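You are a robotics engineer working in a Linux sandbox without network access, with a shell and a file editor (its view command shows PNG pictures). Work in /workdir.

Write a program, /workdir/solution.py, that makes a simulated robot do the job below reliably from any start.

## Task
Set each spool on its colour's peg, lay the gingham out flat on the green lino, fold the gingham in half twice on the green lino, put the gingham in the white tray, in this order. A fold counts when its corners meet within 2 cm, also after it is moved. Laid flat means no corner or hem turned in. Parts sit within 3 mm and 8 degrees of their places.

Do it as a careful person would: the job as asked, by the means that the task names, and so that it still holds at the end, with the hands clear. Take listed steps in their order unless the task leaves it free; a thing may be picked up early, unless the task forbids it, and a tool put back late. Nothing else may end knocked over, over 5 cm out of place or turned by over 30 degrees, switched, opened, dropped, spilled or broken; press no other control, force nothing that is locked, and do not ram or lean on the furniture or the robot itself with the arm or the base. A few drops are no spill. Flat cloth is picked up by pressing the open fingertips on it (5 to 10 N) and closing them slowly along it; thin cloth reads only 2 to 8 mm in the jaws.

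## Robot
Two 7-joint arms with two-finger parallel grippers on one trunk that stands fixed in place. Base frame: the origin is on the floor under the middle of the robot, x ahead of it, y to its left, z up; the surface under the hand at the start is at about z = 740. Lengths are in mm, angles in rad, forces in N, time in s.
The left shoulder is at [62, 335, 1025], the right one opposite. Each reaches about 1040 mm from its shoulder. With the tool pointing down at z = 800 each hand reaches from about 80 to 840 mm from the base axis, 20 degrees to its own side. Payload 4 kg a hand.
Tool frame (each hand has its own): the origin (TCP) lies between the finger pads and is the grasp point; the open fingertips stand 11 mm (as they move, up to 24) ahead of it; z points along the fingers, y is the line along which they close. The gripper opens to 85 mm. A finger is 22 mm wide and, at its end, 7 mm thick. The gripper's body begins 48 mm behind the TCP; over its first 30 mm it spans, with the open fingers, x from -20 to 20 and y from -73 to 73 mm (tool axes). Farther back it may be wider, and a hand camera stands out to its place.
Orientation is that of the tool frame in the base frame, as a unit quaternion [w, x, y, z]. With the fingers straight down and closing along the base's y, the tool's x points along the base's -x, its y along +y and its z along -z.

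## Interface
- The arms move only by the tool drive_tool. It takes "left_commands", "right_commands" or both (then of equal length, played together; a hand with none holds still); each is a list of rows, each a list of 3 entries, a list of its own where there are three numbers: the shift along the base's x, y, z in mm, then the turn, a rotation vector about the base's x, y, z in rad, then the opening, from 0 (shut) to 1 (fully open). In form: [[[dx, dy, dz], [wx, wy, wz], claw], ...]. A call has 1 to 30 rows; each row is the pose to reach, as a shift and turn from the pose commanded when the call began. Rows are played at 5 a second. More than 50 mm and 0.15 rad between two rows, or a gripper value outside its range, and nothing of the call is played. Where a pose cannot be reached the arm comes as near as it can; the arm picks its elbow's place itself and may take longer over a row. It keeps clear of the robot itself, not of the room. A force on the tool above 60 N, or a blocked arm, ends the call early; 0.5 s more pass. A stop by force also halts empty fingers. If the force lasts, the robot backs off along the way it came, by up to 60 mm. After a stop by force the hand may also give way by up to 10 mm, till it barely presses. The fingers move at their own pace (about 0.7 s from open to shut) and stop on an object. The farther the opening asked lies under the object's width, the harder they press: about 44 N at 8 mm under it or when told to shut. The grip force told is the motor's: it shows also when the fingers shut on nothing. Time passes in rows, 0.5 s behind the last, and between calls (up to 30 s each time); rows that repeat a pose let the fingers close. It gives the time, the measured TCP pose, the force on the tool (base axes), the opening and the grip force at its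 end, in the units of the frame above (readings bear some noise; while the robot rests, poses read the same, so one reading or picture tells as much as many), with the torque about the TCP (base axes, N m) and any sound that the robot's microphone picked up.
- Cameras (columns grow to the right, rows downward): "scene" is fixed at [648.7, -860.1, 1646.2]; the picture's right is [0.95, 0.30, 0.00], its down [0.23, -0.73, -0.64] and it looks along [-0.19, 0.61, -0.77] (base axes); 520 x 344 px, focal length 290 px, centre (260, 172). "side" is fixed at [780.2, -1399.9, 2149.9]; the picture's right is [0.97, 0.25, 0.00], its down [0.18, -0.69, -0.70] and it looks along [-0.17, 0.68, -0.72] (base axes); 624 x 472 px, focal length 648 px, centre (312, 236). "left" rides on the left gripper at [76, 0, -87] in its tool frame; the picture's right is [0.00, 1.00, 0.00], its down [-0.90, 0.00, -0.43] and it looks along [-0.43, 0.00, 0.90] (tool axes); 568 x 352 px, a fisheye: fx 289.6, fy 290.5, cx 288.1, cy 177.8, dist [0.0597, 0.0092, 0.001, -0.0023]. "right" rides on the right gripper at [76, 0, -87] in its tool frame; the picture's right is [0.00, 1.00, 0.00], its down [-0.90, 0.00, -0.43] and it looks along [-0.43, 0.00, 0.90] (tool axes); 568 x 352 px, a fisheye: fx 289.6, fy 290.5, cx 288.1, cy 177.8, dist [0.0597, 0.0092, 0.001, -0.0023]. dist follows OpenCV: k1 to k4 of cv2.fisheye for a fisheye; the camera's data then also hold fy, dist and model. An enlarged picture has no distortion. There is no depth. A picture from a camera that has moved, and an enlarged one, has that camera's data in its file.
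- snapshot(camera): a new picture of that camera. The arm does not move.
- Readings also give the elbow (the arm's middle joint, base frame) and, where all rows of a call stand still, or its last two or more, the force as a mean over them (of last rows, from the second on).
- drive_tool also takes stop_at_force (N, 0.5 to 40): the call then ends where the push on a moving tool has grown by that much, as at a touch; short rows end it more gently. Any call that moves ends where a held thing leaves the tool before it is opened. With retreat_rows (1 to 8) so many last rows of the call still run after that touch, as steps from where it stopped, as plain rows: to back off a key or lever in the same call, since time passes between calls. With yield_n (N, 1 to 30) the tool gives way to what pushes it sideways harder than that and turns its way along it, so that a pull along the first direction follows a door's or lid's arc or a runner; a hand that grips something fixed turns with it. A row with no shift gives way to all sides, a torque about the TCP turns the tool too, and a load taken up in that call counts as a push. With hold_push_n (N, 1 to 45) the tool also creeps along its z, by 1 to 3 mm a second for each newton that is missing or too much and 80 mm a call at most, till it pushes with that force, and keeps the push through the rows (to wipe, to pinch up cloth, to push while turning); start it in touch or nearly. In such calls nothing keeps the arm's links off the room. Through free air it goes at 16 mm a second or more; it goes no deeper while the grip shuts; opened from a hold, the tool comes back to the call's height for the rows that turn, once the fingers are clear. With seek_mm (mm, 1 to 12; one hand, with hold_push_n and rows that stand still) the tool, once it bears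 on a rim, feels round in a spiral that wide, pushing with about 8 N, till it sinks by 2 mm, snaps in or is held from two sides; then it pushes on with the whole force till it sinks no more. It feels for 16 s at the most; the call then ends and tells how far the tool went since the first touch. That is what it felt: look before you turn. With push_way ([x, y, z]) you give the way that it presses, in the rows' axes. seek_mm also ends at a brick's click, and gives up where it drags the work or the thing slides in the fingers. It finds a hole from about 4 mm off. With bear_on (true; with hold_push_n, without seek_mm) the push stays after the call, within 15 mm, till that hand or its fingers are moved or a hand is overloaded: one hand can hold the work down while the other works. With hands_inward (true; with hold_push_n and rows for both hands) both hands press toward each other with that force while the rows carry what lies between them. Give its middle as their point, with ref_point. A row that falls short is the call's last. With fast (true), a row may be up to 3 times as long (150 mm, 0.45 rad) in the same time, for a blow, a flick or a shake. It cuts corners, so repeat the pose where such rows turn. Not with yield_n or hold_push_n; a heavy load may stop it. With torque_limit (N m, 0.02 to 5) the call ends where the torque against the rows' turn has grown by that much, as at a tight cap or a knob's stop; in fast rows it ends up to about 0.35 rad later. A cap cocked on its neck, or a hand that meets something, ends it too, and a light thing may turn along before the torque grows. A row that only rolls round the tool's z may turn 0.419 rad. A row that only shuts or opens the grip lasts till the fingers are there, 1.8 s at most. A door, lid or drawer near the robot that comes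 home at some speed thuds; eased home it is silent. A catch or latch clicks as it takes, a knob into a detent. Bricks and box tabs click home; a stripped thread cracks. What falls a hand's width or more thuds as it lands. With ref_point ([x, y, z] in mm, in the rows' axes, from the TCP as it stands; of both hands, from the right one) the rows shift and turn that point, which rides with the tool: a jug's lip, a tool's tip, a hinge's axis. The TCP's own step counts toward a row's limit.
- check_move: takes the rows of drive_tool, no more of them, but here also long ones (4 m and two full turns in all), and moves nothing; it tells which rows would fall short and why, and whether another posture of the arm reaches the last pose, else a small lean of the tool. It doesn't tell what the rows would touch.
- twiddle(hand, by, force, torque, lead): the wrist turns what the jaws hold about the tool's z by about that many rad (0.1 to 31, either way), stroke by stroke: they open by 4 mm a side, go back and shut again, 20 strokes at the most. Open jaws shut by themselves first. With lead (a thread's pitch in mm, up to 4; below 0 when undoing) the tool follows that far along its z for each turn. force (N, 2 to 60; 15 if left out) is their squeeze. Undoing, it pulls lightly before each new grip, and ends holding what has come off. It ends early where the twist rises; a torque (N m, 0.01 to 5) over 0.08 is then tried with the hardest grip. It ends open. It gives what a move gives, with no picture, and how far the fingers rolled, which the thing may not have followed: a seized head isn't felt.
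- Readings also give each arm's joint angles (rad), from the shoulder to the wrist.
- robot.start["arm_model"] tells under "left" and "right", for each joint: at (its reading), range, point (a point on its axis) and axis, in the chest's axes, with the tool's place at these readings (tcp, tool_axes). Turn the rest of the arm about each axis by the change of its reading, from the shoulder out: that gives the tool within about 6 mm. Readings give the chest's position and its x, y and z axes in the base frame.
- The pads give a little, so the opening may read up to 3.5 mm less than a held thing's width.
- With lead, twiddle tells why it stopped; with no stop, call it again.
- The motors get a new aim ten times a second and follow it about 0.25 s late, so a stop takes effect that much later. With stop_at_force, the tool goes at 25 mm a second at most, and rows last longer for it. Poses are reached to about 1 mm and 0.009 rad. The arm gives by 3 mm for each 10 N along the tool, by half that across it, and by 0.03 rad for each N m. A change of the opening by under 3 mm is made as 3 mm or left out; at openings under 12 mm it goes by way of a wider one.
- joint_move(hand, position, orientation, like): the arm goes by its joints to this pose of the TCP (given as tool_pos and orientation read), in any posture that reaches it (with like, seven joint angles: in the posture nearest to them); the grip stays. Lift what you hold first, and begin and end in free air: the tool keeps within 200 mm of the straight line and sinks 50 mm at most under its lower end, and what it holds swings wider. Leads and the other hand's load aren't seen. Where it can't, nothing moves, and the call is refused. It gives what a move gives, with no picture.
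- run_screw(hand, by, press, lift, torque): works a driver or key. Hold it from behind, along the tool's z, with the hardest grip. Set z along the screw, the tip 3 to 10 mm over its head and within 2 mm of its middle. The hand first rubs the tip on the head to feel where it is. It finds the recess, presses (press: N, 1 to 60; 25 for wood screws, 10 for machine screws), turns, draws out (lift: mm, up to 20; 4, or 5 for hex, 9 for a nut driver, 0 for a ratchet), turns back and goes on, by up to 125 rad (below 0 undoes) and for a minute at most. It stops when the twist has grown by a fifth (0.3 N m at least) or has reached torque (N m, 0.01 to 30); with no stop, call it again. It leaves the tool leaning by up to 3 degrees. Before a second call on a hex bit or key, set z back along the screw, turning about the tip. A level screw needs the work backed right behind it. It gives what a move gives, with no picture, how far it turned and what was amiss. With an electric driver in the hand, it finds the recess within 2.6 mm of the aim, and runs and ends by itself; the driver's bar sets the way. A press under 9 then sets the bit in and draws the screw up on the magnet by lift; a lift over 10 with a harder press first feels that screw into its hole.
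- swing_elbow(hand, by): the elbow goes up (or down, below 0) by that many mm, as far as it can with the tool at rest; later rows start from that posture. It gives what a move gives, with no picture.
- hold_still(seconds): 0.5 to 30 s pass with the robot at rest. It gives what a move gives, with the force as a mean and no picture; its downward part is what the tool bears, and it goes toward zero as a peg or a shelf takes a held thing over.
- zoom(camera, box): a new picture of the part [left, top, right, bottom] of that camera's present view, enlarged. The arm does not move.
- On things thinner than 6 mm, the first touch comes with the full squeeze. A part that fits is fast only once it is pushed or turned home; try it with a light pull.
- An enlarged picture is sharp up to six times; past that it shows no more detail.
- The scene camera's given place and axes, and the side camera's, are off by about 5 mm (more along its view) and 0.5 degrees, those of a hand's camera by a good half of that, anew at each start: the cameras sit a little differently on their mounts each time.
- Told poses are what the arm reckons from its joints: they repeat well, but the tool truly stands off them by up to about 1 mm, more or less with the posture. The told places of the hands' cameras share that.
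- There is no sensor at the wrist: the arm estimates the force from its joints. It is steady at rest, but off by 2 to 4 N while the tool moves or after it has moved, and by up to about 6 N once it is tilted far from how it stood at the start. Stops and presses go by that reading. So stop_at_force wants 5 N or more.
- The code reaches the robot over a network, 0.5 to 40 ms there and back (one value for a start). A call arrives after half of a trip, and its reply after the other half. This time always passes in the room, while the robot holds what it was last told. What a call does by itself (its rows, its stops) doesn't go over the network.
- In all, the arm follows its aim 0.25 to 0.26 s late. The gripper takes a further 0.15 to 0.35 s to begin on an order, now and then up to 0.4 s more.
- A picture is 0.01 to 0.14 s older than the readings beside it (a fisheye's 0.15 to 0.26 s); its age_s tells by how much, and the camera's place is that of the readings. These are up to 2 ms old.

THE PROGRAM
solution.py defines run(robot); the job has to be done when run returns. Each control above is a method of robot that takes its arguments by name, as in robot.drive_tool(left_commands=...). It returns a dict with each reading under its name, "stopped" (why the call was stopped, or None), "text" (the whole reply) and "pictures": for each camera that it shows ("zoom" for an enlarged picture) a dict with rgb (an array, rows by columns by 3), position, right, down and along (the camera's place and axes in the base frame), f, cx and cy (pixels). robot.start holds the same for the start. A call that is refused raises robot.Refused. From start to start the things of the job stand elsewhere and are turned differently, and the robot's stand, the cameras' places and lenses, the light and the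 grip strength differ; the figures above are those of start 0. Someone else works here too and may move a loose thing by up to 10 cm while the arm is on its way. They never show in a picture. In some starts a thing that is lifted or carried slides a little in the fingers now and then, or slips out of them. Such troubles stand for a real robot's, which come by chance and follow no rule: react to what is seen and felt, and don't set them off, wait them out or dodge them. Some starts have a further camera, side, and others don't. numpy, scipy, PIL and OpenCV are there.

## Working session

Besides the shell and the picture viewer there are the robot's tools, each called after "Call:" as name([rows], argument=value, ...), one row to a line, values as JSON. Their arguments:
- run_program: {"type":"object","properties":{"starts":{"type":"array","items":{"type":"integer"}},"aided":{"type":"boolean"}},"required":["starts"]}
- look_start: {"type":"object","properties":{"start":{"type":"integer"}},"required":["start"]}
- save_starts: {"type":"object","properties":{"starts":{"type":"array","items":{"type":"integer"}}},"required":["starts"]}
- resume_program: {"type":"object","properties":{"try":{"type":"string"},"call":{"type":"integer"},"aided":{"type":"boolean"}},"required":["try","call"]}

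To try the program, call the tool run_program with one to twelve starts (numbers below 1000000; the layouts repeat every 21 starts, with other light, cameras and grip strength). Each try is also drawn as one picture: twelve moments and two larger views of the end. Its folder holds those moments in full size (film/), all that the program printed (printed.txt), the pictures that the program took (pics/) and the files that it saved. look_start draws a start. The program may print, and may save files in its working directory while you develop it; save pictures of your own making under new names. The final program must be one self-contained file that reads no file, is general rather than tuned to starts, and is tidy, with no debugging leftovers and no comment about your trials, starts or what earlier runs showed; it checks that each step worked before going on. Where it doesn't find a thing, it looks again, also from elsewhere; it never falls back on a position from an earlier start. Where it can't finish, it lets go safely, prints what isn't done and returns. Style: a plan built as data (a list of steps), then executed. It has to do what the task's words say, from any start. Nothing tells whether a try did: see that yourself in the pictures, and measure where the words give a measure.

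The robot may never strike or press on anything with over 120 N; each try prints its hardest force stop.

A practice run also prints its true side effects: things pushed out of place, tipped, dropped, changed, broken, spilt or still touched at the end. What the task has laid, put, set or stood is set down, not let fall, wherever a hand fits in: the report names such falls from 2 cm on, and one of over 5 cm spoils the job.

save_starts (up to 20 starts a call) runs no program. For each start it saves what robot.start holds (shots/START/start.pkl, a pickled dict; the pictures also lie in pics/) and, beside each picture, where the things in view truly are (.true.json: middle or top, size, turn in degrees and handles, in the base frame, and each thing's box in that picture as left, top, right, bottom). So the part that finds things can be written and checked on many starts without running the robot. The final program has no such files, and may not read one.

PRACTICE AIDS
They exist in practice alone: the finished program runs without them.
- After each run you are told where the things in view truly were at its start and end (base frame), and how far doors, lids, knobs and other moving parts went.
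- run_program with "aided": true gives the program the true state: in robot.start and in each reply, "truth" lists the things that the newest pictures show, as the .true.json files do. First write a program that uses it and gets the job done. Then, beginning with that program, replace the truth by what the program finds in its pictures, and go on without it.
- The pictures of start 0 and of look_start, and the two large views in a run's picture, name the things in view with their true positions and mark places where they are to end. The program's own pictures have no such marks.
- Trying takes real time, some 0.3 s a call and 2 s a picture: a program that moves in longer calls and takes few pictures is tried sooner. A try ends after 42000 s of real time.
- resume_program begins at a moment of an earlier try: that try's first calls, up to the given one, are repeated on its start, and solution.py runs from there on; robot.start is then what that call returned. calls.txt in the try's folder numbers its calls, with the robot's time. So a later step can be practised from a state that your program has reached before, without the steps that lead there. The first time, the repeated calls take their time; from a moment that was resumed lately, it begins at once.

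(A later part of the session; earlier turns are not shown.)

View /workdir/view/m.png

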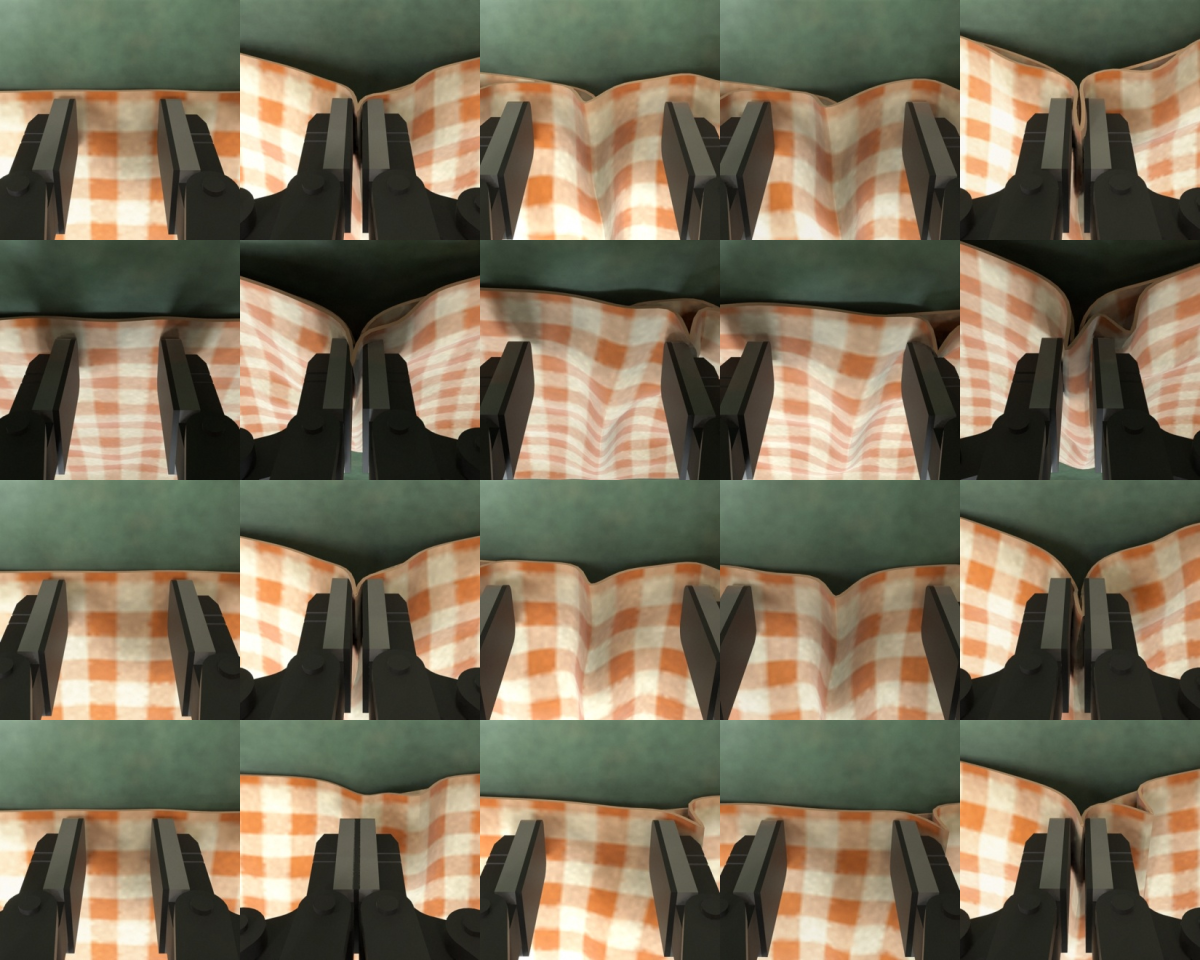

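```bash
cd /workdir && cat dev/motion.py dev/bench.py
```

```text
import collections
import contextlib
import itertools

import cv2
import numpy as np
from scipy.spatial.transform import Rotation

HANDS = ("left", "right")
SHOULDER = {"left": np.array([62.0, 335.0, 1025.0]), "right": np.array([62.0, -335.0, 1025.0])}
UPPER_ARM, FOREARM, HAND_LENGTH = 421.0, 314.0, 310.0
FULL_OPENING = 85.0
DOWN = np.diag([-1.0, 1.0, -1.0])
CAMERA_AT = np.array([76.0, 0.0, -87.0])
UP = np.array([0.0, 0.0, 1.0])


def norm(v):
    return float(np.linalg.norm(v))


def unit(v):
    v = np.asarray(v, float)
    return v / max(norm(v), 1e-9)


def at(xy, z):
    return np.array([xy[0], xy[1], z], float)


def heading(v):
    return float(np.arctan2(v[1], v[0]))


def toward(angle):
    return np.array([np.cos(angle), np.sin(angle)])


def across(v):
    return np.array([-v[1], v[0]], float)


def wrap(angle, period=2 * np.pi):
    return (angle + period / 2) % period - period / 2


def rotation(vector):
    return Rotation.from_rotvec(vector).as_matrix()


def other(hand):
    return HANDS[hand == "left"]


def side_of(hand):
    return np.sign(SHOULDER[hand][1])


def tip_ahead(width):
    """How far the fingertips stand ahead of the TCP at this opening."""
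    return float(np.sqrt(57.15 ** 2 - (width / 2 - 4.9) ** 2) - 32.8)


class Pose:
    """A hand's place, its yaw (not wrapped), the way and angle its tips lean, and its opening."""

    def __init__(self, p, yaw, lean=(0.0, 0.0), width=FULL_OPENING):
        self.p, self.yaw = np.array(p, float), float(yaw)
        self.lean, self.width = np.array(lean, float), float(width)

    @property
    def axes(self):
        return rotation([self.lean[1], -self.lean[0], 0]) @ rotation([0, 0, self.yaw]) @ DOWN

    def but(self, **changes):
        return Pose(**{**vars(self), **changes})

    def shifted(self, shift):
        return self.but(p=self.p + shift)

    def blend(self, goal, t):
        return Pose(**{k: v + t * (vars(goal)[k] - v) for k, v in vars(self).items()})


def split_axes(axes):
    """The yaw and lean of a tool frame."""
    z = axes[:, 2]
    lean = unit(z[:2]) * np.arccos(np.clip(-z[2], -1, 1))
    upright = rotation([lean[1], -lean[0], 0]).T @ axes
    return heading(-upright[:, 0]), lean


def mid_yaw(hand, p):
    """The yaw at which the wrist's last joint stands in the middle of its range."""
    return heading(np.asarray(p)[:2] - SHOULDER[hand][:2]) + np.pi


def easy_yaw(hand, p, yaw, period=np.pi):
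    """Of the yaws that are alike, the one that leaves the wrist most room."""
    middle = mid_yaw(hand, p)
    return middle + wrap(yaw - middle, period)


def in_reach(hand, pose, margin=30.0):
    z = pose.axes[:, 2]
    arm = pose.p - HAND_LENGTH * z - SHOULDER[hand]
    d = norm(arm)
    if not 265 < d < UPPER_ARM + FOREARM - margin:
        return False
    along = (d * d + UPPER_ARM ** 2 - FOREARM ** 2) / (2 * d)
    elbow = along * arm / d + np.sqrt(UPPER_ARM ** 2 - along ** 2) * unit(UP - arm * arm[2] / d ** 2)
    return unit(arm - elbow) @ z > np.cos(1.9)


def reachable(hand, pose):
    """The pose, with the tips leaning away from the shoulder as far as the arm needs."""
    outward = unit(pose.p[:2] - SHOULDER[hand][:2])
    for angle in np.arange(0, 1.3, 0.03):
        trial = pose.but(lean=pose.lean + angle * outward)
        if in_reach(hand, trial):
            return trial
    return pose


class Arms:
    """Moves the hands through absolute poses."""

    def __init__(self, robot):
        self.robot, self.last = robot, robot.start
        self.asked = {h: 0.0 if self.last[h + "_finger_force"] > 5 else self.opening(h) for h in HANDS}

    def opening(self, hand):
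        return min(float(self.last[hand + "_gripper_width"]), FULL_OPENING)

    def force(self, hand):
        return np.array(self.last[hand + "_force"], float)

    def pose(self, hand):
        w, x, y, z = self.last[hand + "_orientation"]
        yaw, lean = split_axes(Rotation.from_quat([x, y, z, w]).as_matrix())
        p = self.last[hand + "_tool_pos"]
        roll = self.last[hand + "_joint angles"][6] * (1 if hand == "left" else -1)
        guess = mid_yaw(hand, p) - roll
        return Pose(p, guess + wrap(yaw - guess), lean, self.asked[hand])

    def move(self, paths, step=45.0, turn=0.14, **options):
        """Takes each hand through its list of poses; the lists are equally long and played together."""
        now = {h: self.pose(h) for h in paths}
        rows = {h: [] for h in paths}
        for goals in zip(*paths.values()):
            legs = [(now[h], goal) for h, goal in zip(paths, goals)]
            count = max(self.rows_needed(a, b, step, turn) for a, b in legs)
            for h, (a, b) in zip(paths, legs):
                rows[h] += [a.blend(b, (i + 1) / count) for i in range(count)]
                now[h] = b
        for first in range(0, len(next(iter(rows.values()))), 30):
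            part = {h: rows[h][first:first + 30] for h in paths}
            self.last = self.robot.drive_tool(**{h + "_commands": self.encode(h, part[h]) for h in paths}, **options)
            self.asked.update({h: part[h][-1].width for h in paths})
            if self.last["stopped"]:
                return False
            if "hold_push_n" not in options and any(norm(self.pose(h).p - part[h][-1].p) > 8 for h in paths):
                return False
        return True

    @staticmethod
    def rows_needed(a, b, step, turn):
        tilt, roll = norm(b.lean - a.lean), abs(b.yaw - a.yaw)
        upright = max(norm(a.lean), norm(b.lean)) < 0.5
        angle = np.hypot(tilt, roll) * 1.05 if upright else tilt + roll
        return int(max(1, np.ceil(norm(b.p - a.p) / step), np.ceil(angle / turn)))

    def encode(self, hand, poses):
        base = self.pose(hand)
        return [[(q.p - base.p).tolist(), Rotation.from_matrix(q.axes @ base.axes.T).as_rotvec().tolist(),
                 float(np.clip(q.width / FULL_OPENING, 0, 1))] for q in poses]

    def go(self, hand, *poses, **options):
        return self.move({hand: poses}, **options)

    def grip(self, widths):
        self.move({h: [self.pose(h).but(width=w)] for h, w in widths.items()})

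    def rest(self, seconds=0.5):
        self.last = self.robot.hold_still(seconds=seconds)


# ---------------------------------------------------------------- the hands at the table

LOOK_LEAN = 0.245
CLEAR_Z = TABLE + 125
HOME_POSTURE = [-0.3, 0.25, -0.25, 1.55, 0.05, 1.38, 0.0]


class Trouble(Exception):
    """A move or a grip did not go as it should."""


def hand_shape(pose):
    """Balls (x, y, z, radius) that fill the hand."""
    half, tip = pose.width / 2, tip_ahead(pose.width)
    finger = [(x, half + 4.5, tip - back, 4.5) for x in (-7, 0, 7) for back in (4.5, 12)]
    finger += [(x, half + 8, tip - back, 8) for x in (-4, 4) for back in (22, 34)]
    finger += [(0, half + 16, -28, 16), (0, 25 + half / 2, -55, 22)]
    body = [(0, 0, -70, 25), (0, 0, -105, 45), (0, 0, -150, 48), (0, 0, -200, 48), (0, 0, -260, 50),
            (76, 0, -98, 28), (50, 0, -125, 28), (-45, 0, -135, 26)]
    balls = np.concatenate([finger, np.array(finger) * [1, -1, 1, 1], body])
    return np.column_stack([pose.p + balls[:, :3] @ pose.axes.T, balls[:, 3]])


def clearance(view, levels, pose):
    """The hand's least distance from the things in levels, which maps a height to the distance from those that high."""
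    balls, least = hand_shape(pose), 1e3
    for height, distance in levels.items():
        over = np.maximum(balls[:, 2] - height, 0)
        low = over < balls[:, 3]
        if low.any():
            least = min(least, (view.at(distance, balls[low, :2]) - np.sqrt(balls[low, 3] ** 2 - over[low] ** 2)).min())
    return least


def eye_pose(hand, xy, height, yaw=None, width=FULL_OPENING):
    """The pose in which the hand's camera looks down on this place from that height over the table."""
    yaw = mid_yaw(hand, xy) if yaw is None else easy_yaw(hand, xy, yaw)
    pose = Pose((0, 0, 0), yaw, -LOOK_LEAN * toward(yaw), width)
    pose = pose.but(p=at(xy, TABLE + height) - pose.axes @ CAMERA_AT)
    wrist = pose.p - HAND_LENGTH * pose.axes[:, 2] - SHOULDER[hand]
    return pose.shifted(unit(wrist) * (np.clip(norm(wrist), 285, 690) - norm(wrist)))


def parked(hand):
    place = np.array([400.0, side_of(hand) * 480, TABLE + 330])
    return Pose(place, mid_yaw(hand, place))


class Bench:
    """The robot's hands and cameras, and what they have seen of the table."""

    def __init__(self, robot):
        self.robot, self.arms = robot, Arms(robot)
        self.offsets = {hand: np.zeros(3) for hand in HANDS}
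        self.overview, self.table = [], None

    def move(self, paths, **options):
        if not self.arms.move(paths, **options):
            raise Trouble(self.arms.last["stopped"] or "a pose is out of reach")

    def go(self, hand, *poses, **options):
        self.move({hand: poses}, **options)

    def travel(self, hand, goal, height=CLEAR_Z):
        """Goes to the goal by a way that stays over what is on the table."""
        now = self.arms.pose(hand)
        rise, fall = (pose.but(p=at(pose.p, max(pose.p[2], height))) for pose in (now, goal))
        steps = [rise] if now.p[2] < height - 5 else []
        steps += [within_reach(hand, rise.blend(fall, t)) for t in (0.25, 0.5, 0.75)] + [fall]
        if goal.p[2] < height:
            steps += [fall.blend(goal, t) for t in (0.4, 0.7, 0.88, 1)]
        self.go(hand, *steps)

    def travel_both(self, goals):
        """Takes the hands to their goals together, over what is on the table."""
        paths = {}
        for hand, goal in goals.items():
            rise, fall = (pose.but(p=at(pose.p, max(pose.p[2], CLEAR_Z))) for pose in (self.arms.pose(hand), goal))
            paths[hand] = [within_reach(hand, rise.blend(fall, t)) for t in (0, 0.25, 0.5, 0.75)]
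            paths[hand] += [fall, fall.blend(goal, 0.5), fall.blend(goal, 0.85), goal]
        self.move(paths)

    def picture(self, hand, box=ABOVE_FINGERS):
        self.arms.rest()
        return Picture(self.robot.zoom(camera=hand, box=list(box))["pictures"]["zoom"], self.offsets[hand])

    def look(self, hand, xy, height, yaw=None, box=ABOVE_FINGERS):
        self.travel(hand, eye_pose(hand, xy, height, yaw))
        return self.picture(hand, box)

    def park(self, hand):
        """Takes the hand out of the other one's way."""
        if norm(self.arms.pose(hand).p - parked(hand).p) > 20:
            self.travel(hand, parked(hand))

    def go_home(self):
        """Parks both hands, each arm with its elbow up and a little outward."""
        for hand in sorted(HANDS, key=lambda h: self.arms.pose(h).p[0]):
            pose = parked(hand)
            x, y, z, w = Rotation.from_matrix(pose.axes).as_quat()
            try:
                self.arms.last = self.robot.joint_move(hand=hand, position=pose.p.tolist(), orientation=[w, x, y, z],
                                                       like=HOME_POSTURE)
            except self.robot.Refused:
                self.arms.go(hand, pose)

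    def look_with_both(self, places, height):
        """A wide picture from each hand, the cameras on the inner side."""
        self.travel_both({hand: eye_pose(hand, xy, height, np.pi / 2 + np.pi * (hand == "right"))
                          for hand, xy in zip(HANDS, places)})
        return [self.picture(hand, WIDE) for hand in HANDS]

    def survey(self):
        """Looks the whole table over and finds the lino."""
        self.map_table(self.look_with_both(((530, 330), (530, -230)), 500) +
                       self.look_with_both(((530, 50), (530, -510)), 500))

    def get_ready(self):
        self.go_home()
        self.survey()
        self.calibrate()

    def calibrate(self):
        """Measures where the hands' cameras sit, against bare lino."""
        for hand in HANDS:
            self.park(other(hand))
            reach = np.linalg.norm(self.table.xy - SHOULDER[hand][:2], axis=-1)
            aim = self.free_place(self.table, (480, 0), (reach < 570) & (self.table.xy[..., 0] > 380)) + [60, 0]
            self.travel(hand, Pose(at(aim, TABLE + 130), easy_yaw(hand, aim, np.pi, 2 * np.pi)))
            self.offsets[hand] = camera_offset(self.picture(hand, FINGERTIPS))
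        for hand, picture in zip(itertools.cycle(HANDS), self.overview):
            picture.eye = picture.eye + self.offsets[hand] @ picture.axes
        self.map_table(self.overview)
        self.park("right")

    def map_table(self, pictures):
        self.overview, self.table = pictures, Map(pictures, TABLE, (540, -85), np.array([400, 640]), 2.0)
        view = self.table
        patches = view.outlines(view.grown(view.grown(view.lino, -8), 8))
        if not patches or area(patches[0]) < 300 ** 2:
            raise Trouble("the green lino is not in sight")
        self.lino = view.filled(hull(patches[0]))

    def on_lino(self, xy, margin=0.0):
        return self.table.at(self.table.grown(self.lino, margin), xy) > 0.5

    def free_place(self, view, near, allowed, ignored=False):
        """A place on the lino with plenty of room round it, drawn toward near."""
        bare = view.grown(view.grown(view.lino | ignored, 3), -3) & self.on_lino(view.xy)
        merit = np.minimum(view.distance(~bare), 130) - 0.15 * np.linalg.norm(view.xy - near, axis=-1)
        return view.xy[np.unravel_index(np.where(allowed, merit, -1e4).argmax(), merit.shape)]


def within_reach(hand, pose):
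    """The pose, raised if that takes the wrist far enough from the shoulder."""
    wrist = pose.p - HAND_LENGTH * pose.axes[:, 2] - SHOULDER[hand]
    return pose.shifted(UP * max(np.sqrt(max(275 ** 2 - wrist[:2] @ wrist[:2], 0)) - wrist[2], 0) * (norm(wrist) < 275))


def off_shoulder(hand, pose):
    """The pose, leaning about its TCP toward the shoulder as far as it takes to keep the wrist from there."""
    inward = unit(SHOULDER[hand][:2] - pose.p[:2])
    for angle in np.arange(0, 0.6, 0.03):
        trial = pose.but(lean=pose.lean + angle * inward)
        if norm(trial.p - HAND_LENGTH * trial.axes[:, 2] - SHOULDER[hand]) > 275:
            return trial
    return pose
```

```bash
cd /workdir && cat dev/seecloth.py dev/cloth.py
```

```text
# ---------------------------------------------------------------- finding the cloth

SIDE, CHECK = 360.0, 20.5
FROM_SIDE, FROM_HEM = 45.0, 10.0


class Hem:
    """A place at the cloth's edge, the way the edge runs there and the way into the cloth."""

    def __init__(self, xy, along, inward):
        self.xy, self.along, self.inward = xy, along, inward


class Corner:
    """A tip of an outline, the edges a little way from it, and how much it looks like a flat true corner (0 to 1)."""

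    def __init__(self, xy, hems, quality):
        self.xy, self.hems, self.quality = xy, hems, quality

    def hem_toward(self, xy):
        return max(self.hems, key=lambda hem: hem.along @ (xy - self.xy))


def evenly(outline):
    """The outline as smooth points a millimetre apart, counterclockwise."""
    closed = np.vstack([outline, outline[:1]])
    closed[:-1] = np.mean([np.roll(outline, k, 0) for k in range(-2, 3)], 0)
    closed[-1] = closed[0]
    run = np.concatenate([[0], np.cumsum(np.linalg.norm(np.diff(closed, axis=0), axis=1))])
    points = np.column_stack([np.interp(np.arange(0, run[-1]), run, closed[:, i]) for i in (0, 1)])
    return points if cv2.contourArea(points.astype(np.float32), oriented=True) > 0 else points[::-1]


def fit_edge(points):
    """The middle of the points, the way they run and how far they stray from that line."""
    middle = points.mean(0)
    _, spread, axes = np.linalg.svd(points - middle, full_matrices=False)
    return middle, axes[0] * np.sign(axes[0] @ (points[-1] - points[0])), spread[1] / np.sqrt(len(points))


def crossing(a, e, b, f):
    """Where the line through a along e meets the line through b along f."""
    return a + e * np.linalg.lstsq(np.column_stack([e, -f]), b - a, rcond=None)[0][0]


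def checks_along(view, xy, edges):
    """The share of the pattern at a corner that is made up of stripes along its two edges."""
    places = lattice(*[np.arange(3, 3 + 2 * CHECK)] * 2)
    tint = view.at(np.log(view.rgb[..., 0] / view.rgb[..., 2]), xy + places @ np.array(edges))
    tint -= tint.mean()
    powers = [max(abs(np.mean(tint * np.exp(2j * np.pi * places[:, i] / (CHECK * k)))) ** 2 for k in (0.94, 1, 1.06))
              for i in (0, 1)]
    return 4 * np.sqrt(powers[0] * powers[1]) / max(tint.var(), 1e-4)


def find_corners(view, outline):
    """The outline's tips, those most like a true corner first."""
    points = evenly(outline)
    ahead, behind = (np.roll(points, k, 0) - points for k in (-22, 22))
    angle = np.arctan2(ahead[:, 0] * behind[:, 1] - ahead[:, 1] * behind[:, 0], np.sum(ahead * behind, 1)) % (2 * np.pi)
    sharpest = np.min([np.roll(angle, k) for k in range(-22, 23)], 0)
    corners = []
    for i in np.flatnonzero((angle <= sharpest) & (angle < 2.4)):
        def edges(first, last):
            return [fit_edge(points[(i + s * np.arange(first, last)) % len(points)]) for s in (1, -1)]

        (a, e, stray_e), (b, f, stray_f) = edges(7, 44)
        meet = crossing(a, e, b, f)
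        blunt = np.linalg.norm(points - meet, axis=1).min()
        xy = meet if blunt < 7 else points[i]
        shape = np.exp(-(e @ f / 0.45) ** 2 - (max(stray_e, stray_f) / 2.5) ** 2 - (max(blunt - 2.5, 0) / 5) ** 2)
        beside = lattice([-9], np.arange(-9, 30, 3))
        free = view.at(view.seen & (view.warmth < 0.11), xy + np.vstack([beside, beside[:, ::-1]]) @ np.array([e, f]))
        hems = [Hem(middle + way * (FROM_SIDE - (middle - xy) @ way), way, s * across(way))
                for s, (middle, way, _) in zip((1, -1), edges(20, 75))]
        corners.append(Corner(xy, hems, shape * free.mean() ** 2 * checks_along(view, xy, (e, f))))
    return sorted(corners, key=lambda corner: -corner.quality)


class Sheet:
    """The four-sided figure that fits an outline, and how far the outline falls short of it."""

    def __init__(self, outline):
        points = evenly(outline)
        corners = cv2.boxPoints(cv2.minAreaRect(points.astype(np.float32))).astype(float)
        corners = np.array(sorted(corners, key=lambda corner: heading(corner - points.mean(0))))
        for band in (40, 15, 8):
            lines = []
            for a, b in zip(corners, np.roll(corners, -1, 0)):
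                along, inside = (points - a) @ (b - a) / norm(b - a) ** 2, (points - a) @ across(unit(b - a))
                near = (abs(along - 0.5) < 0.42) & (abs(inside) < band)
                lines.append(fit_edge(points[near])[:2] if near.sum() > 30 else (a, unit(b - a)))
            corners = np.array([crossing(*lines[i - 1], *lines[i]) for i in range(4)])
        self.corners, self.middle, self.area = corners, corners.mean(0), area(outline)
        self.sides = np.linalg.norm(np.roll(corners, -1, 0) - corners, axis=1)
        rims = [np.linspace(corners[i - 1], corners[i], 80) for i in range(4)]
        self.flaw = -min(cv2.pointPolygonTest(points.astype(np.float32), tuple(p), True) for p in np.vstack(rims))

    def is_flat(self):
        return self.sides.min() > SIDE - 12 and self.flaw < 8 and 0.995 < self.area / SIDE ** 2 < 1.1

    def edge_middles(self, way):
        """The middles of the four edges, counterclockwise from the one that lies that way."""
        middles = (self.corners + np.roll(self.corners, -1, 0)) / 2
        return np.roll(middles, -np.argmax(middles @ way), 0)

    def extent(self, way):
        """The lengths of the two sides that run most nearly that way."""
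        first = np.argmax((np.roll(self.corners, -1, 0) - self.corners) @ way / self.sides)
        return self.sides[[first, first - 2]]


# ---------------------------------------------------------------- the cloth

PINCH_WIDTH, PINCH_PUSH = 40.0, 6.0
INWARD_DRAG = 24.0
GOOD_CORNER = 0.3


def yaw_along(hand, way):
    """The yaw at which the fingers close along this way, so that it points to the other hand at a yaw of pi."""
    return np.pi + wrap(heading(way) + side_of(hand) * np.pi / 2)


def over_table(xy, yaw, width=PINCH_WIDTH):
    return Pose(at(xy, TABLE + tip_ahead(width) + 7), yaw, width=width)


def hem_pose(hand, hem):
    """The pose just over the cloth in which the fingers close along the hem."""
    return over_table(hem.xy + FROM_HEM * hem.inward, yaw_along(hand, hem.along))


def can_pinch(hand, pose):
    return in_reach(hand, pose, 20) and abs(pose.yaw - mid_yaw(hand, pose.p)) < 2.6


def arms_apart(poses):
    """How far each hand is from the other arm, seen from above."""
    return min(np.linalg.norm(np.linspace(SHOULDER[hand], poses[hand].p, 40)[:, :2] - poses[other(hand)].p[:2], axis=1).min()
               for hand in HANDS)


class Cloth:
    """Lays the gingham out flat."""

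    def __init__(self, bench, tray):
        self.bench, self.arms, self.tray = bench, bench.arms, tray
        self.place = self.strip = self.near_end = self.far_end = self.wood = self.sheet = None
        self.last_way = 1

    def choose_place(self):
        """Looks the table over and finds the widest strip of free lino."""
        self.bench.survey()
        view, lino = self.bench.table, self.bench.lino
        cloth = view.gingham()
        bare = view.grown(view.grown(view.lino | view.grown(cloth, 12), 12), -12)
        ys, x = view.xy[:, 0, 1], 510.0
        blocked = ys[np.any(~bare & (abs(view.xy[..., 0] - x) < SIDE / 2), 1)]
        room = abs(ys[:, None] - blocked).min(1) - SIDE / 2
        y = ys[np.argmax(np.minimum(room, 50) - 0.1 * abs(ys))]
        self.place, self.strip = np.array([x, y]), (blocked[blocked < y].max(), blocked[blocked > y].min())
        self.near_end, self.far_end = view.xy[lino, 0].min(), min(view.xy[lino, 0].max() - 45, 780)
        if self.wood is None:
            self.wood = view.grown(view.grown(~view.lino & ~view.grown(cloth, 20), -3), 4)
        print(stamp(), "place", self.place, self.strip, self.near_end, self.far_end)  # dev

    def make_room(self):
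        """Slides the tray a little way off if the cloth would hardly fit beside it."""
        self.choose_place()
        self.tray.find()
        lacking = SIDE + 85 - (self.strip[1] - self.strip[0])
        if lacking > 15 and not self.tray.slid:
            self.tray.slide(min(lacking, TRAY_PLAY))
            self.tray.find()
            self.wood = None
            self.choose_place()
        print(stamp(), "tray", self.tray.middle, np.degrees(heading(self.tray.way)), TRUTH.get("white tray"))  # dev

    def read(self, pictures, middle, half=330):
        view = Map(pictures, TABLE + 2, middle, half)
        outlines = view.outlines(view.gingham(self.bench.table.at(self.wood, view.xy) > 0.5))
        if not outlines or area(outlines[0]) < 50 ** 2:
            raise Trouble("the gingham is not in sight")
        corners = find_corners(view, outlines[0])
        show(view, outlines[0], corners)  # dev
        return outlines[0], corners

    def inspect(self, middle):
        """The outline and corners of the cloth that lies about there, seen with both hands."""
        return self.read(self.bench.look_with_both([middle + [0, 115 * side_of(h)] for h in HANDS], 470), middle)

    def find(self):
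        """The outline and corners of the cloth, wherever on the table it lies."""
        with contextlib.suppress(Trouble):
            outline, corners = self.inspect(self.place)
            if abs(outline - self.place).max() < 300:
                return outline, corners
        self.choose_place()
        return self.read(self.bench.overview, (540, -85), np.array([400, 640]))

    def press(self, hands, push, **options):
        self.arms.move({hand: [self.arms.pose(hand).shifted(-4 * UP)] * 4 for hand in hands}, hold_push_n=push, **options)

    def pinch(self, poses, slack=0.0):
        """Presses the open fingertips on the cloth, gathers some slack between the hands, shuts and lifts a little."""
        arms = self.arms
        self.bench.travel_both(poses)
        self.press(poses, PINCH_PUSH)
        if slack:
            arms.move({hand: [arms.pose(hand).shifted(slack * unit(poses[other(hand)].p - poses[hand].p))]
                       for hand in poses}, step=8, hold_push_n=PINCH_PUSH)
        arms.move({hand: [arms.pose(hand).but(width=0)] for hand in poses}, hold_push_n=PINCH_PUSH)
        arms.move({hand: [arms.pose(hand).shifted(25 * UP)] for hand in poses})
        state("pinched")  # dev
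        self.check_hold(poses)

    def check_hold(self, hands):
        if any(self.arms.opening(hand) < 0.7 for hand in hands):
            raise Trouble("the cloth is not in the fingers")

    def take_hems(self, hems):
        """Looks at each hand's place on a hem from close by and pinches it."""
        self.bench.travel_both({hand: eye_pose(hand, hem.xy, 240, hem_pose(hand, hem).yaw) for hand, hem in hems.items()})
        poses = {}
        for hand, hem in hems.items():
            found = [h for c in self.read([self.bench.picture(hand)], hem.xy, 130)[1] for h in c.hems
                     if norm(h.xy - hem.xy) < 25 and h.along @ hem.along > 0.7]
            if not found:
                raise Trouble("a corner is no longer where it was seen")
            poses[hand] = hem_pose(hand, min(found, key=lambda h: norm(h.xy - hem.xy)))
        self.pinch(poses, (PINCH_WIDTH / 2 + 2) * (len(poses) - 1))

    def release(self, hands):
        self.arms.grip({hand: PINCH_WIDTH for hand in hands})
        self.bench.move({hand: [self.arms.pose(hand).shifted(55 * UP)] for hand in hands}, step=20)
        state("released")  # dev

    def let_go(self):
        """Lowers whatever the hands still hold, opens them and lifts them clear."""
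        for hand in HANDS:
            if self.arms.asked[hand] == 0:
                if self.arms.opening(hand) > 0.7:
                    now = self.arms.pose(hand)
                    self.arms.go(hand, reachable(hand, now.but(p=at(now.p, min(now.p[2], TABLE + 105)))), step=30)
                self.arms.grip({hand: 50})
        for hand in HANDS:
            now = self.arms.pose(hand)
            self.arms.go(hand, within_reach(hand, now.but(p=at(now.p, max(now.p[2], CLEAR_Z + 100)))))
        self.bench.go_home()

    def lane(self, hand):
        return self.place + [-200, -130 * side_of(hand)], self.place + [165, 25 + 180 * side_of(hand)]

    def trail(self, hand):
        """Lifts the held cloth till it hangs free and lays it out behind the hand."""
        self.bench.park(other(hand))
        first, last = self.lane(hand)
        now, yaw = self.arms.pose(hand), yaw_along(hand, first - last)
        lift = [now.but(p=at(now.p, TABLE + 200)), Pose(at((now.p[:2] + self.place) / 2, TABLE + 450), now.yaw, width=0),
                Pose(at(first, TABLE + 470), yaw, width=0)]
        self.bench.go(hand, *[reachable(hand, pose) for pose in lift], step=35)
        self.arms.rest(1.0)
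        lay = [Pose(at(first + t * (last - first), TABLE + z), yaw, width=0) for t, z in ((0.35, 300), (0.7, 130), (1, 60))]
        self.bench.go(hand, *[reachable(hand, pose) for pose in lay], step=28)
        state("trailed")  # dev
        self.check_hold([hand])

    def shake_out(self, outline):
        """Takes the heap by its top and draws it out, so that a corner trails behind."""
        middle = centroid(outline)
        hand = min(HANDS, key=lambda h: norm(middle - SHOULDER[h][:2]))
        self.bench.park(other(hand))
        for height in (50, 36):
            pose = reachable(hand, Pose(at(middle, TABLE + height), mid_yaw(hand, middle), width=50))
            self.bench.travel(hand, pose)
            self.arms.grip({hand: 0})
            state("heap")  # dev
            if self.arms.opening(hand) > 1:
                break
        else:
            self.pinch({hand: reachable(hand, over_table(middle, mid_yaw(hand, middle)))})
        self.trail(hand)
        return hand

    def abreast(self, middle, z, gap, yaws=None, turn=np.pi / 2):
        """Poses of the shut hands that far apart on a level line."""
        poses = {hand: Pose(at(middle + side_of(hand) * gap / 2 * toward(turn), TABLE + z),
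                            yaws[hand] if yaws else np.pi, width=0) for hand in HANDS}
        return {hand: reachable(hand, within_reach(hand, pose)) for hand, pose in poses.items()}

    def move_abreast(self, stages, **options):
        self.bench.move({hand: [stage[hand] for stage in stages] for hand in HANDS}, **options)

    def gap(self):
        return norm(self.arms.pose("left").p - self.arms.pose("right").p)

    def hang(self, goal, height, yaws=None):
        """Lifts the cloth by both hands and brings them side by side over the goal."""
        now = {hand: self.arms.pose(hand) for hand in HANDS}
        line, middle = now["left"].p - now["right"].p, (now["left"].p + now["right"].p)[:2] / 2
        turn = wrap(np.pi / 2 - heading(line))
        self.move_abreast([self.abreast(middle + t * (goal - middle), z * height, norm(line[:2]) - 4,
                                        {h: now[h].yaw + t * ((yaws[h] if yaws else np.pi) - now[h].yaw) for h in HANDS},
                                        heading(line) + t * turn)
                           for t, z in ((0, 0.33), (0.2, 0.66), (0.5, 0.95), (0.75, 1), (1, 1))], step=35)

    def draw_taut(self, middle, height, most):
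        """Draws the hands apart till the cloth between them is taut; tells how far apart they are then."""
        for _ in range(4):
            goal = self.abreast(middle, height, max(self.gap(), most))
            free = self.arms.move({hand: [goal[hand]] for hand in HANDS}, stop_at_force=7)
            pull = (self.arms.force("right") - self.arms.force("left"))[1] / 2
            print("  stretch", round(self.gap()), round(pull, 1))  # dev
            if free or pull > 2.5:
                break
        state("taut")  # dev
        self.check_hold(HANDS)
        return self.gap() - (0 if free else 7)

    def spread(self, way, most):
        """Hangs the cloth between the hands and lays it down behind them, going that way along x."""
        end = self.place[0] + way * (SIDE / 2 - FROM_HEM - 8)
        start = np.clip(end - way * 470, 205, self.far_end)
        self.hang(np.array([start, self.place[1]]), 385)
        gap = self.draw_taut(np.array([start, self.place[1]]), 385, most)
        aside = max(gap - SIDE, 0) / 2
        self.move_abreast([self.abreast(np.array([x, self.place[1] + y]), z, gap) for x, y, z in
                           ((start, 0, 368), (start + way * 100, 0, 316), (end - way * 45, aside, 64), (end, aside, 59))],
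                          step=25)
        state("laid")  # dev
        return gap

    def smooth_out(self, way, gap):
        """Lowers the held hem so that its ends fall outward, and strokes the two pleats flat."""
        arms = self.arms
        middle = self.place + [way * (SIDE / 2 - FROM_HEM), 0]
        self.move_abreast([self.abreast(middle, 29, gap - 2 * INWARD_DRAG)], step=12)
        state("lowered")  # dev
        self.press(HANDS, 4)
        outward = INWARD_DRAG + PINCH_WIDTH / 2 - 2
        arms.move({hand: [arms.pose(hand).but(width=PINCH_WIDTH).shifted([0, side_of(hand) * outward, 0])]
                   for hand in HANDS}, step=8, hold_push_n=4)
        self.bench.move({hand: [arms.pose(hand).shifted(55 * UP)] for hand in HANDS}, step=20)
        state("smoothed")  # dev

    def next_corner(self, holder, aim):
        """Takes, with the free hand, the best corner of the cloth that trails behind the holder."""
        free, held = other(holder), self.arms.pose(holder)
        yaw = yaw_along(free, held.p[:2] - aim)
        options = []
        for corner in self.read([self.bench.look(free, aim, 430, yaw + np.pi / 2, WIDE)], aim, 300)[1]:
            distance = norm(corner.xy - held.p[:2])
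            for hem in corner.hems:
                pose = hem_pose(free, hem)
                if can_pinch(free, pose) and arms_apart({free: pose, holder: held}) > 165:
                    merit = min(corner.quality, 0.45) + 0.2 * (240 < distance < 345) * (corner.quality > 0.15)
                    options.append((merit + distance / 4000 + 0.02 * hem.along @ unit(held.p[:2] - hem.xy), corner, hem))
        if not options:
            raise Trouble("no second corner is free")
        _, corner, hem = max(options, key=lambda option: option[0])
        print("  next", corner.xy, round(corner.quality, 2), round(norm(corner.xy - held.p[:2])))  # dev
        self.take_hems({free: hem})
        return corner

    def open_out(self, holder, by_corner):
        """Opens the trailing cloth out, taking corner after corner with the free hand till two of them share a hem."""
        aim = np.mean(self.lane(holder), 0) + [-50, -45 * side_of(holder)]
        for _ in range(5):
            self.next_corner(holder, aim)
            if by_corner:
                gap = self.spread(1, 440)
                if gap < 350:
                    break
                aim = self.place + [-40, 0]
            self.release([holder])
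            holder = other(holder)
            if not by_corner:
                self.trail(holder)
                by_corner, aim = True, np.mean(self.lane(holder), 0) + [-50, -45 * side_of(holder)]
        self.release([hand for hand in HANDS if self.arms.asked[hand] == 0])

    def best_pair(self, outline, corners):
        """Places near the ends of one hem that the hands can take together; or None."""
        pairs, open_share = [], area(outline) / SIDE ** 2
        for left, right in itertools.permutations(corners, 2):
            line, hems = left.xy - right.xy, {"left": left.hem_toward(right.xy), "right": right.hem_toward(left.xy)}
            poses = {hand: hem_pose(hand, hem) for hand, hem in hems.items()}
            shared = min(hems["right"].along @ unit(line), -hems["left"].along @ unit(line),
                         hems["left"].inward @ hems["right"].inward) > 0.85
            quality = min(left.quality, right.quality)
            if shared and 270 < norm(line) < SIDE + 20 and unit(line)[1] > 0.6 and (quality > 0.2 or open_share > 0.65) \
                    and all(can_pinch(hand, poses[hand]) for hand in HANDS):
                pairs.append((quality + min(norm(line), SIDE) / 100 + 0.3 * self.last_way * hems["left"].inward[0], hems))
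        return max(pairs, key=lambda pair: pair[0])[1] if pairs else None

    def lay_flat(self):
        self.last_way = 1
        for _ in range(14):
            outline, corners = self.find()
            self.sheet = Sheet(outline)
            print("  sheet", self.sheet.sides, round(self.sheet.flaw, 1), round(self.sheet.area / SIDE ** 2, 3))  # dev
            if self.sheet.is_flat():
                return
            pair = self.best_pair(outline, corners)
            singles = [(hand, hem) for c in corners if c.quality > GOOD_CORNER for hem in c.hems
                       for hand in sorted(HANDS, key=lambda h: -side_of(h) * (c.xy - self.place)[1])
                       if can_pinch(hand, hem_pose(hand, hem))]
            try:
                if pair:
                    self.last_way = way = -np.sign(pair["left"].inward[0])
                    self.take_hems(pair)
                    self.smooth_out(way, self.spread(way, self.gap() + 25))
                elif singles:
                    hand, hem = singles[0]
                    self.bench.park(other(hand))
                    self.take_hems({hand: hem})
                    self.trail(hand)
                    self.open_out(hand, True)
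                    self.last_way = 1
                else:
                    self.open_out(self.shake_out(outline), False)
                    self.last_way = 1
            except Trouble as trouble:
                print(f"gingham: {trouble}; looking again")
                self.let_go()
        raise Trouble("the gingham does not lie flat")
```

```bash
cd /workdir && cat dev/fold.py dev/plan.py dev/tray.py
```

```text
# ---------------------------------------------------------------- folding

FOLD_WIDTH, FOLD_LEAN, FOLD_DRAG = 44.0, 0.45, 285.0
INSIDE, PULL, RISE, TILT = 22, 14, 15, 0.15
HELD_AHEAD, TRAILER, STEER = 12.0, 152.0, np.pi / 4


def leaning(hand, pose, way):
    """The pose, leaning that way about its fingertips as far as the arm needs."""
    for angle in np.arange(0, 0.7, 0.02):
        trial = pose.but(lean=angle * way).shifted(np.sin(angle) * at(-tip_ahead(pose.width) * way, 11))
        if in_reach(hand, trial, 20):
            return trial
    return pose


def on_edge(xy, height, yaw, inward):
    """The pose that leans inward with only the outer corners of the fingertips down, that high over this place."""
    along, tip_face = at(np.sin(FOLD_LEAN) * inward, -np.cos(FOLD_LEAN)), at(np.cos(FOLD_LEAN) * inward, np.sin(FOLD_LEAN))
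    return Pose(at(xy, TABLE + height) - tip_ahead(FOLD_WIDTH) * along + 11 * tip_face, yaw, FOLD_LEAN * inward, FOLD_WIDTH)


def held_point(pose):
    return pose.p + HELD_AHEAD * pose.axes[:, 2]


def tow_path(hitch, facing, goal, beyond):
    """The places and headings of a towed cloth's front that bring it, straight, that far beyond the goal."""
    path = []
    for _ in range(80):
        axle = hitch - TRAILER * toward(facing)
        error = wrap(heading(goal - axle) - facing)
        left = beyond - (hitch - goal) @ toward(facing) if abs(error) < 0.5 else 1e3
        if left < 1:
            break
        step, steer = min(20.0, left), np.clip(5 * error, -STEER, STEER)
        hitch, facing = hitch + step * toward(facing + steer), facing + step * np.sin(steer) / TRAILER
        path.append((hitch, facing, left - step))
    return path


class Folder:
    """Folds the flat cloth by lifting its middle line and laying it down to one side, and tows it into the tray."""

    def __init__(self, cloth, tray):
        self.cloth, self.tray, self.bench, self.arms = cloth, tray, cloth.bench, cloth.arms
        self.spine_way = None

    def middle_line(self, turn):
        """Each hand's end of the cloth's middle line that runs most nearly that way from right to left, and its heading."""
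        ends = dict(zip(HANDS, self.cloth.sheet.edge_middles(toward(turn))[::2]))
        return ends, turn + wrap(heading(ends["left"] - ends["right"]) - turn)

    def lay_over(self, yaws, lean, line, turn, end, way):
        """Lifts the cloth till both halves hang, turns the line of the hands and lays the cloth down going that way."""
        arms, move, sheet = self.arms, self.cloth.move_abreast, self.cloth.sheet
        left, right = (held_point(arms.pose(hand)) for hand in HANDS)
        middle, gap, start = (left + right)[:2] / 2, norm(left - right) + 2, end - FOLD_DRAG * way
        hangs = sheet.extent(across(toward(line))).mean() / 2 - 6

        def stage(xy, height, angle):
            poses = {}
            for hand in HANDS:
                outward = side_of(hand) * toward(angle)
                place = at(xy + gap / 2 * outward, TABLE + height)
                pose = reachable(hand, Pose(place + HELD_AHEAD * UP, angle + yaws[hand], -lean * outward, 0))
                poses[hand] = off_shoulder(hand, pose.shifted(place - held_point(pose)))
            return poses

        top = hangs + 42
        move([stage(middle, height, line) for height in (110, top)], step=30)
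        move([stage(middle + t * (start - middle), top, line + t * (turn - line)) for t in np.linspace(0, 1, 7)[1:]], step=35)
        arms.rest(1.0)
        state("hang")  # dev
        self.cloth.check_hold(HANDS)
        move([stage(end - back * way, height, turn) for back, height in
              ((FOLD_DRAG, hangs + 6), (FOLD_DRAG - 105, hangs - 27), (30, 38), (0, 19))], step=25)
        arms.grip({hand: 34 for hand in HANDS})
        arms.move({hand: [arms.pose(hand).shifted(at(10 * way, rise)) for rise in (25, 60)] for hand in HANDS}, step=20)
        self.spine_way = way
        self.check_fold(sheet.extent(across(toward(line))).mean() / 2, sheet.extent(toward(line)).mean(), end)

    def check_fold(self, depth, breadth, spine):
        """Layers that do not lie on each other make the outline larger than half the cloth."""
        way, cloth = self.spine_way, self.cloth
        cloth.sheet = sheet = Sheet(cloth.inspect(spine - depth / 2 * way)[0])
        deeper, broader = sheet.extent(way) - depth, sheet.extent(across(way)) - breadth
        state(f"FOLD deeper {deeper} broader {broader} flaw {sheet.flaw:.1f} miss {miss()}")  # dev
        if abs(deeper).max() > 16 or abs(broader).max() > 26:
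            raise Trouble("the corners do not meet")

    def fold_once(self):
        """Lifts the cloth by the middles of its near and far hems and lays it down sideways."""
        low, high = self.cloth.strip
        side = 1 if low + high < 0 else -1
        end = max((low if side > 0 else -high) + 25, -240) + FOLD_DRAG
        slant = side * max(end - 50, 0) / 420
        turn, yaws = (1 - side) * np.pi / 2, {hand: (1 + side) * np.pi / 2 for hand in HANDS}
        ends, line = self.middle_line(turn)
        self.cloth.pinch({hand: leaning(hand, over_table(ends[hand] - FROM_HEM * side_of(hand) * toward(line), line + yaws[hand],
                                                         FOLD_WIDTH), side_of(hand) * toward(line)) for hand in HANDS})
        self.lay_over(yaws, 0, line, turn + slant, np.array([self.cloth.place[0] - 100 * abs(slant), side * end]),
                      toward(side * np.pi / 2 + slant))

    def second_lane(self):
        """Where the second fold is to lie, and facing which way, so that one bend leads from there into the tray."""
        tray, y = self.tray, min(self.cloth.strip[1] - 110, 165)
        aside = across(tray.way)

        def spine(way):
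            return tray.middle[0] + way * TRAILER - (way * TRAILER + (y - TRAILER - tray.middle[1]) * aside[1]) / aside[0]

        if spine(1) > 490:
            return np.array([np.clip(spine(1), 220 + FOLD_DRAG, 620), y]), toward(0)
        return np.array([min(max(spine(-1), self.cloth.near_end + 130), self.cloth.far_end - FOLD_DRAG), y]), toward(np.pi)

    def pinch_edge(self, hand, xy, yaw, inward):
        arms = self.arms
        self.bench.go(hand, on_edge(xy, 25, yaw, inward), on_edge(xy, 10, yaw, inward))
        self.cloth.press([hand], PINCH_PUSH, push_way=[0, 0, -1])
        peek(self.bench, [hand])  # dev
        arms.go(hand, arms.pose(hand).but(width=0), hold_push_n=PINCH_PUSH, push_way=[0, 0, -1])
        arms.go(hand, arms.pose(hand).shifted(RISE * UP), step=20)
        self.cloth.check_hold([hand])

    def fold_twice(self):
        """One hand draws the strip's upper layer back at the fold, so that the other can pinch the lower hem up into it."""
        arms, yaws = self.arms, {"left": np.pi, "right": 0.0}
        first = HANDS[int(self.spine_way[1] < 0)]
        second, (ends, line) = other(first), self.middle_line(np.pi / 2)
        back = side_of(first) * toward(line)
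        self.bench.travel_both({first: on_edge(ends[first] - INSIDE * back, 25, line + yaws[first], -back),
                                second: on_edge(ends[second], 70, line + yaws[second], back)})
        self.pinch_edge(first, ends[first] - INSIDE * back, line + yaws[first], -back)
        self.bench.go(first, arms.pose(first).shifted(at(PULL * back, 0)))
        view = Map([self.bench.picture(second, FINGERTIPS)], TABLE + 2, ends[second], 45, 0.5)
        top(view)  # dev
        places = ends[second] + lattice(np.arange(-20, 30, 0.5), np.linspace(-18, 18, 13)) @ np.array([back, across(back)])
        hem = -20 + 0.5 * np.argmax(view.at(view.warmth > 0.11, places).reshape(-1, 13).mean(1) > 0.5)
        state(f"hem {hem}")  # dev
        self.pinch_edge(second, ends[second] + (hem + 4) * back, line + yaws[second], back)
        state("pinched")  # dev
        peek(self.bench)  # dev
        self.lay_over(yaws, FOLD_LEAN, line, np.pi / 2, *self.second_lane())

    def put_away(self):
        """Takes the folded cloth by the middle of its second fold and tows it over the rim into the tray."""
        hand, arms, tray, cloth = "right", self.arms, self.tray, self.cloth
        tray.find()
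        front, rear = cloth.sheet.edge_middles(self.spine_way)[::2]
        facing = heading(front - rear)
        yaw = easy_yaw(hand, front, facing + np.pi / 2) - facing
        path = tow_path(front - 4 * toward(facing), facing, tray.middle, norm(front - rear) / 2 - 5)
        yaw = max(yaw + np.array([0, -np.pi, np.pi]), key=lambda y: -max(abs(y + f - mid_yaw(hand, p)) for p, f, _ in path))
        cloth.pinch({hand: over_table(front - 4 * toward(facing), facing + yaw).shifted(at(TILT * 22 * toward(facing), 6))
                    .but(lean=-TILT * toward(facing))})
        peek(self.bench, [hand])  # dev
        self.bench.go(hand, *[Pose(at(p, TABLE + min(np.interp(left, [0, 25, 70], [34, 50, 74]), 54 + 3 * i)), f + yaw, width=0)
                              for i, (p, f, left) in enumerate(path)])
        arms.grip({hand: 34})
        arms.go(hand, *[arms.pose(hand).shifted(at(8 * tray.way, rise)) for rise in (25, 70)], step=20)
        tray.find()
        view = Map([tray.picture], TABLE + 10, tray.middle, 260)
        outlines = view.outlines(view.gingham())
        top(view)  # dev
        if not outlines:
            raise Trouble("the gingham is not in the tray")
        sheet = Sheet(outlines[0])
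        state(f"TRAY over {tray.overhang(outlines[0]):.0f} sides {sheet.sides} flaw {sheet.flaw:.1f} miss {miss()}")  # dev


# ---------------------------------------------------------------- the plan

Step = collections.namedtuple("Step", "name act let_go steps_back")
MOST_SETBACKS = 8


def make_plan(bench):
    spools, tray = Spools(bench), Tray(bench)
    cloth = Cloth(bench, tray)
    folder = Folder(cloth, tray)
    return [
        Step("look the table over", bench.get_ready, bench.go_home, 0),
        Step("set each spool on its peg", spools.set_all, spools.recover, 0),
        Step("make room on the lino", cloth.make_room, cloth.let_go, 0),
        Step("lay the gingham out flat", cloth.lay_flat, cloth.let_go, 0),
        Step("fold the gingham in half", folder.fold_once, cloth.let_go, 1),
        Step("fold it in half again", folder.fold_twice, cloth.let_go, 2),
        Step("put the gingham in the tray", folder.put_away, cloth.let_go, 3),
        Step("see that the spools are still on their pegs", spools.set_all, spools.recover, 0),
        Step("take the hands clear", bench.go_home, bench.go_home, 0),
    ]


def run(robot):
    plan, done, setbacks = make_plan(Bench(robot)), 0, 0
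    plan = dev_plan(robot, plan)  # dev
    while done < len(plan):
        step = plan[done]
        try:
            print(stamp(), "==", step.name)  # dev
            step.act()
            done += 1
        except Exception as trouble:
            print(_tb.format_exc()[-500:]) if not isinstance(trouble, Trouble) else 0  # dev
            print(f"could not {step.name}: {trouble}")
            with contextlib.suppress(Trouble, robot.Refused):
                step.let_go()
            done, setbacks = done - step.steps_back, setbacks + 1
            if setbacks > MOST_SETBACKS:
                print("not done:", "; ".join(left.name for left in plan[done:]))
                return
    print("the job is done")


# ---------------------------------------------------------------- the tray

TRAY_HALF, TRAY_INSIDE, TRAY_RIM, TRAY_PLAY = 130.0, 126.0, TABLE + 30, 42.0


def whiteness(view):
    return view.seen & (view.saturation < 0.25) & (view.rgb[..., 2] > 1.15 * view.lino_rgb[2])


def fit_tray(view, near):
    """The middle of the white square that lies about there and the way its sides run, most nearly along -y; or None."""
    white, side = blur(whiteness(view), 1.5), np.linspace(-100, 100, 9)
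    best = np.array([near[0], near[1], -np.pi / 2])
    for span, swing, gap in ((104, np.pi / 4, 11), (10, 0.1, 3), (2, 0.02, 1.5)):
        trials = best + lattice(*[np.linspace(-limit, limit, 27) for limit in (span, span, swing)])
        cos, sin = np.cos(trials[:, 2:]), np.sin(trials[:, 2:])

        def share(half):
            u, v = np.vstack([lattice(side, [-half, half]), lattice([-half, half], side)]).T
            return view.at(white, trials[:, None, :2] + np.stack([cos * u - sin * v, sin * u + cos * v], -1)).mean(1)

        contrast = share(TRAY_HALF - gap) - share(TRAY_HALF + gap)
        if gap > 10 and contrast.max() < 0.45:
            return None
        best = trials[contrast.argmax()]
    return best[:2], toward(wrap(best[2] + np.pi / 2, np.pi / 2) - np.pi / 2)


class Tray:
    """Finds the white tray, and slides it a little if it is in the way."""

    def __init__(self, bench):
        self.bench, self.arms = bench, bench.arms
        self.middle, self.way, self.picture, self.slid = None, None, None, False

    def find(self):
        """Looks at the tray from straight above."""
        bench = self.bench
        table = bench.table
        depth = table.distance(~whiteness(table)) * bench.lino
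        brightest = table.xy[np.unravel_index(depth.argmax(), depth.shape)]
        bench.park("left")
        for place in [self.middle] * (self.middle is not None) + [brightest] + list(lattice((420, 620), (-450, -250, -50))):
            for _ in range(3):
                self.picture = bench.look("right", place, 430, box=WIDE)
                found = fit_tray(Map([self.picture], TRAY_RIM, place, 290), place)
                if not found:
                    break
                if norm(found[0] - place) < 45:
                    self.middle, self.way = found
                    return
                place = found[0]
        raise Trouble("the tray is not in sight")

    def slide(self, by):
        """Pushes the tray that far along its sides, with both open fingers on its wall."""
        hand, wall = "right", self.middle - (TRAY_HALF + 11) * self.way
        pose = Pose(at(wall, TABLE + 12 + tip_ahead(FULL_OPENING)), easy_yaw(hand, wall, heading(self.way)))
        self.bench.travel(hand, pose.shifted(at(-16 * self.way, 0)))
        self.slid = True
        self.arms.go(hand, pose.shifted(at(by * self.way, 0)), stop_at_force=20)
        self.bench.go(hand, *[self.arms.pose(hand).shifted(at(-10 * self.way, rise)) for rise in (0, 60)])

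    def overhang(self, outline):
        """How far the outline reaches beyond the inside of the tray."""
        return abs((outline - self.middle) @ np.array([self.way, across(self.way)]).T).max() - TRAY_INSIDE
```

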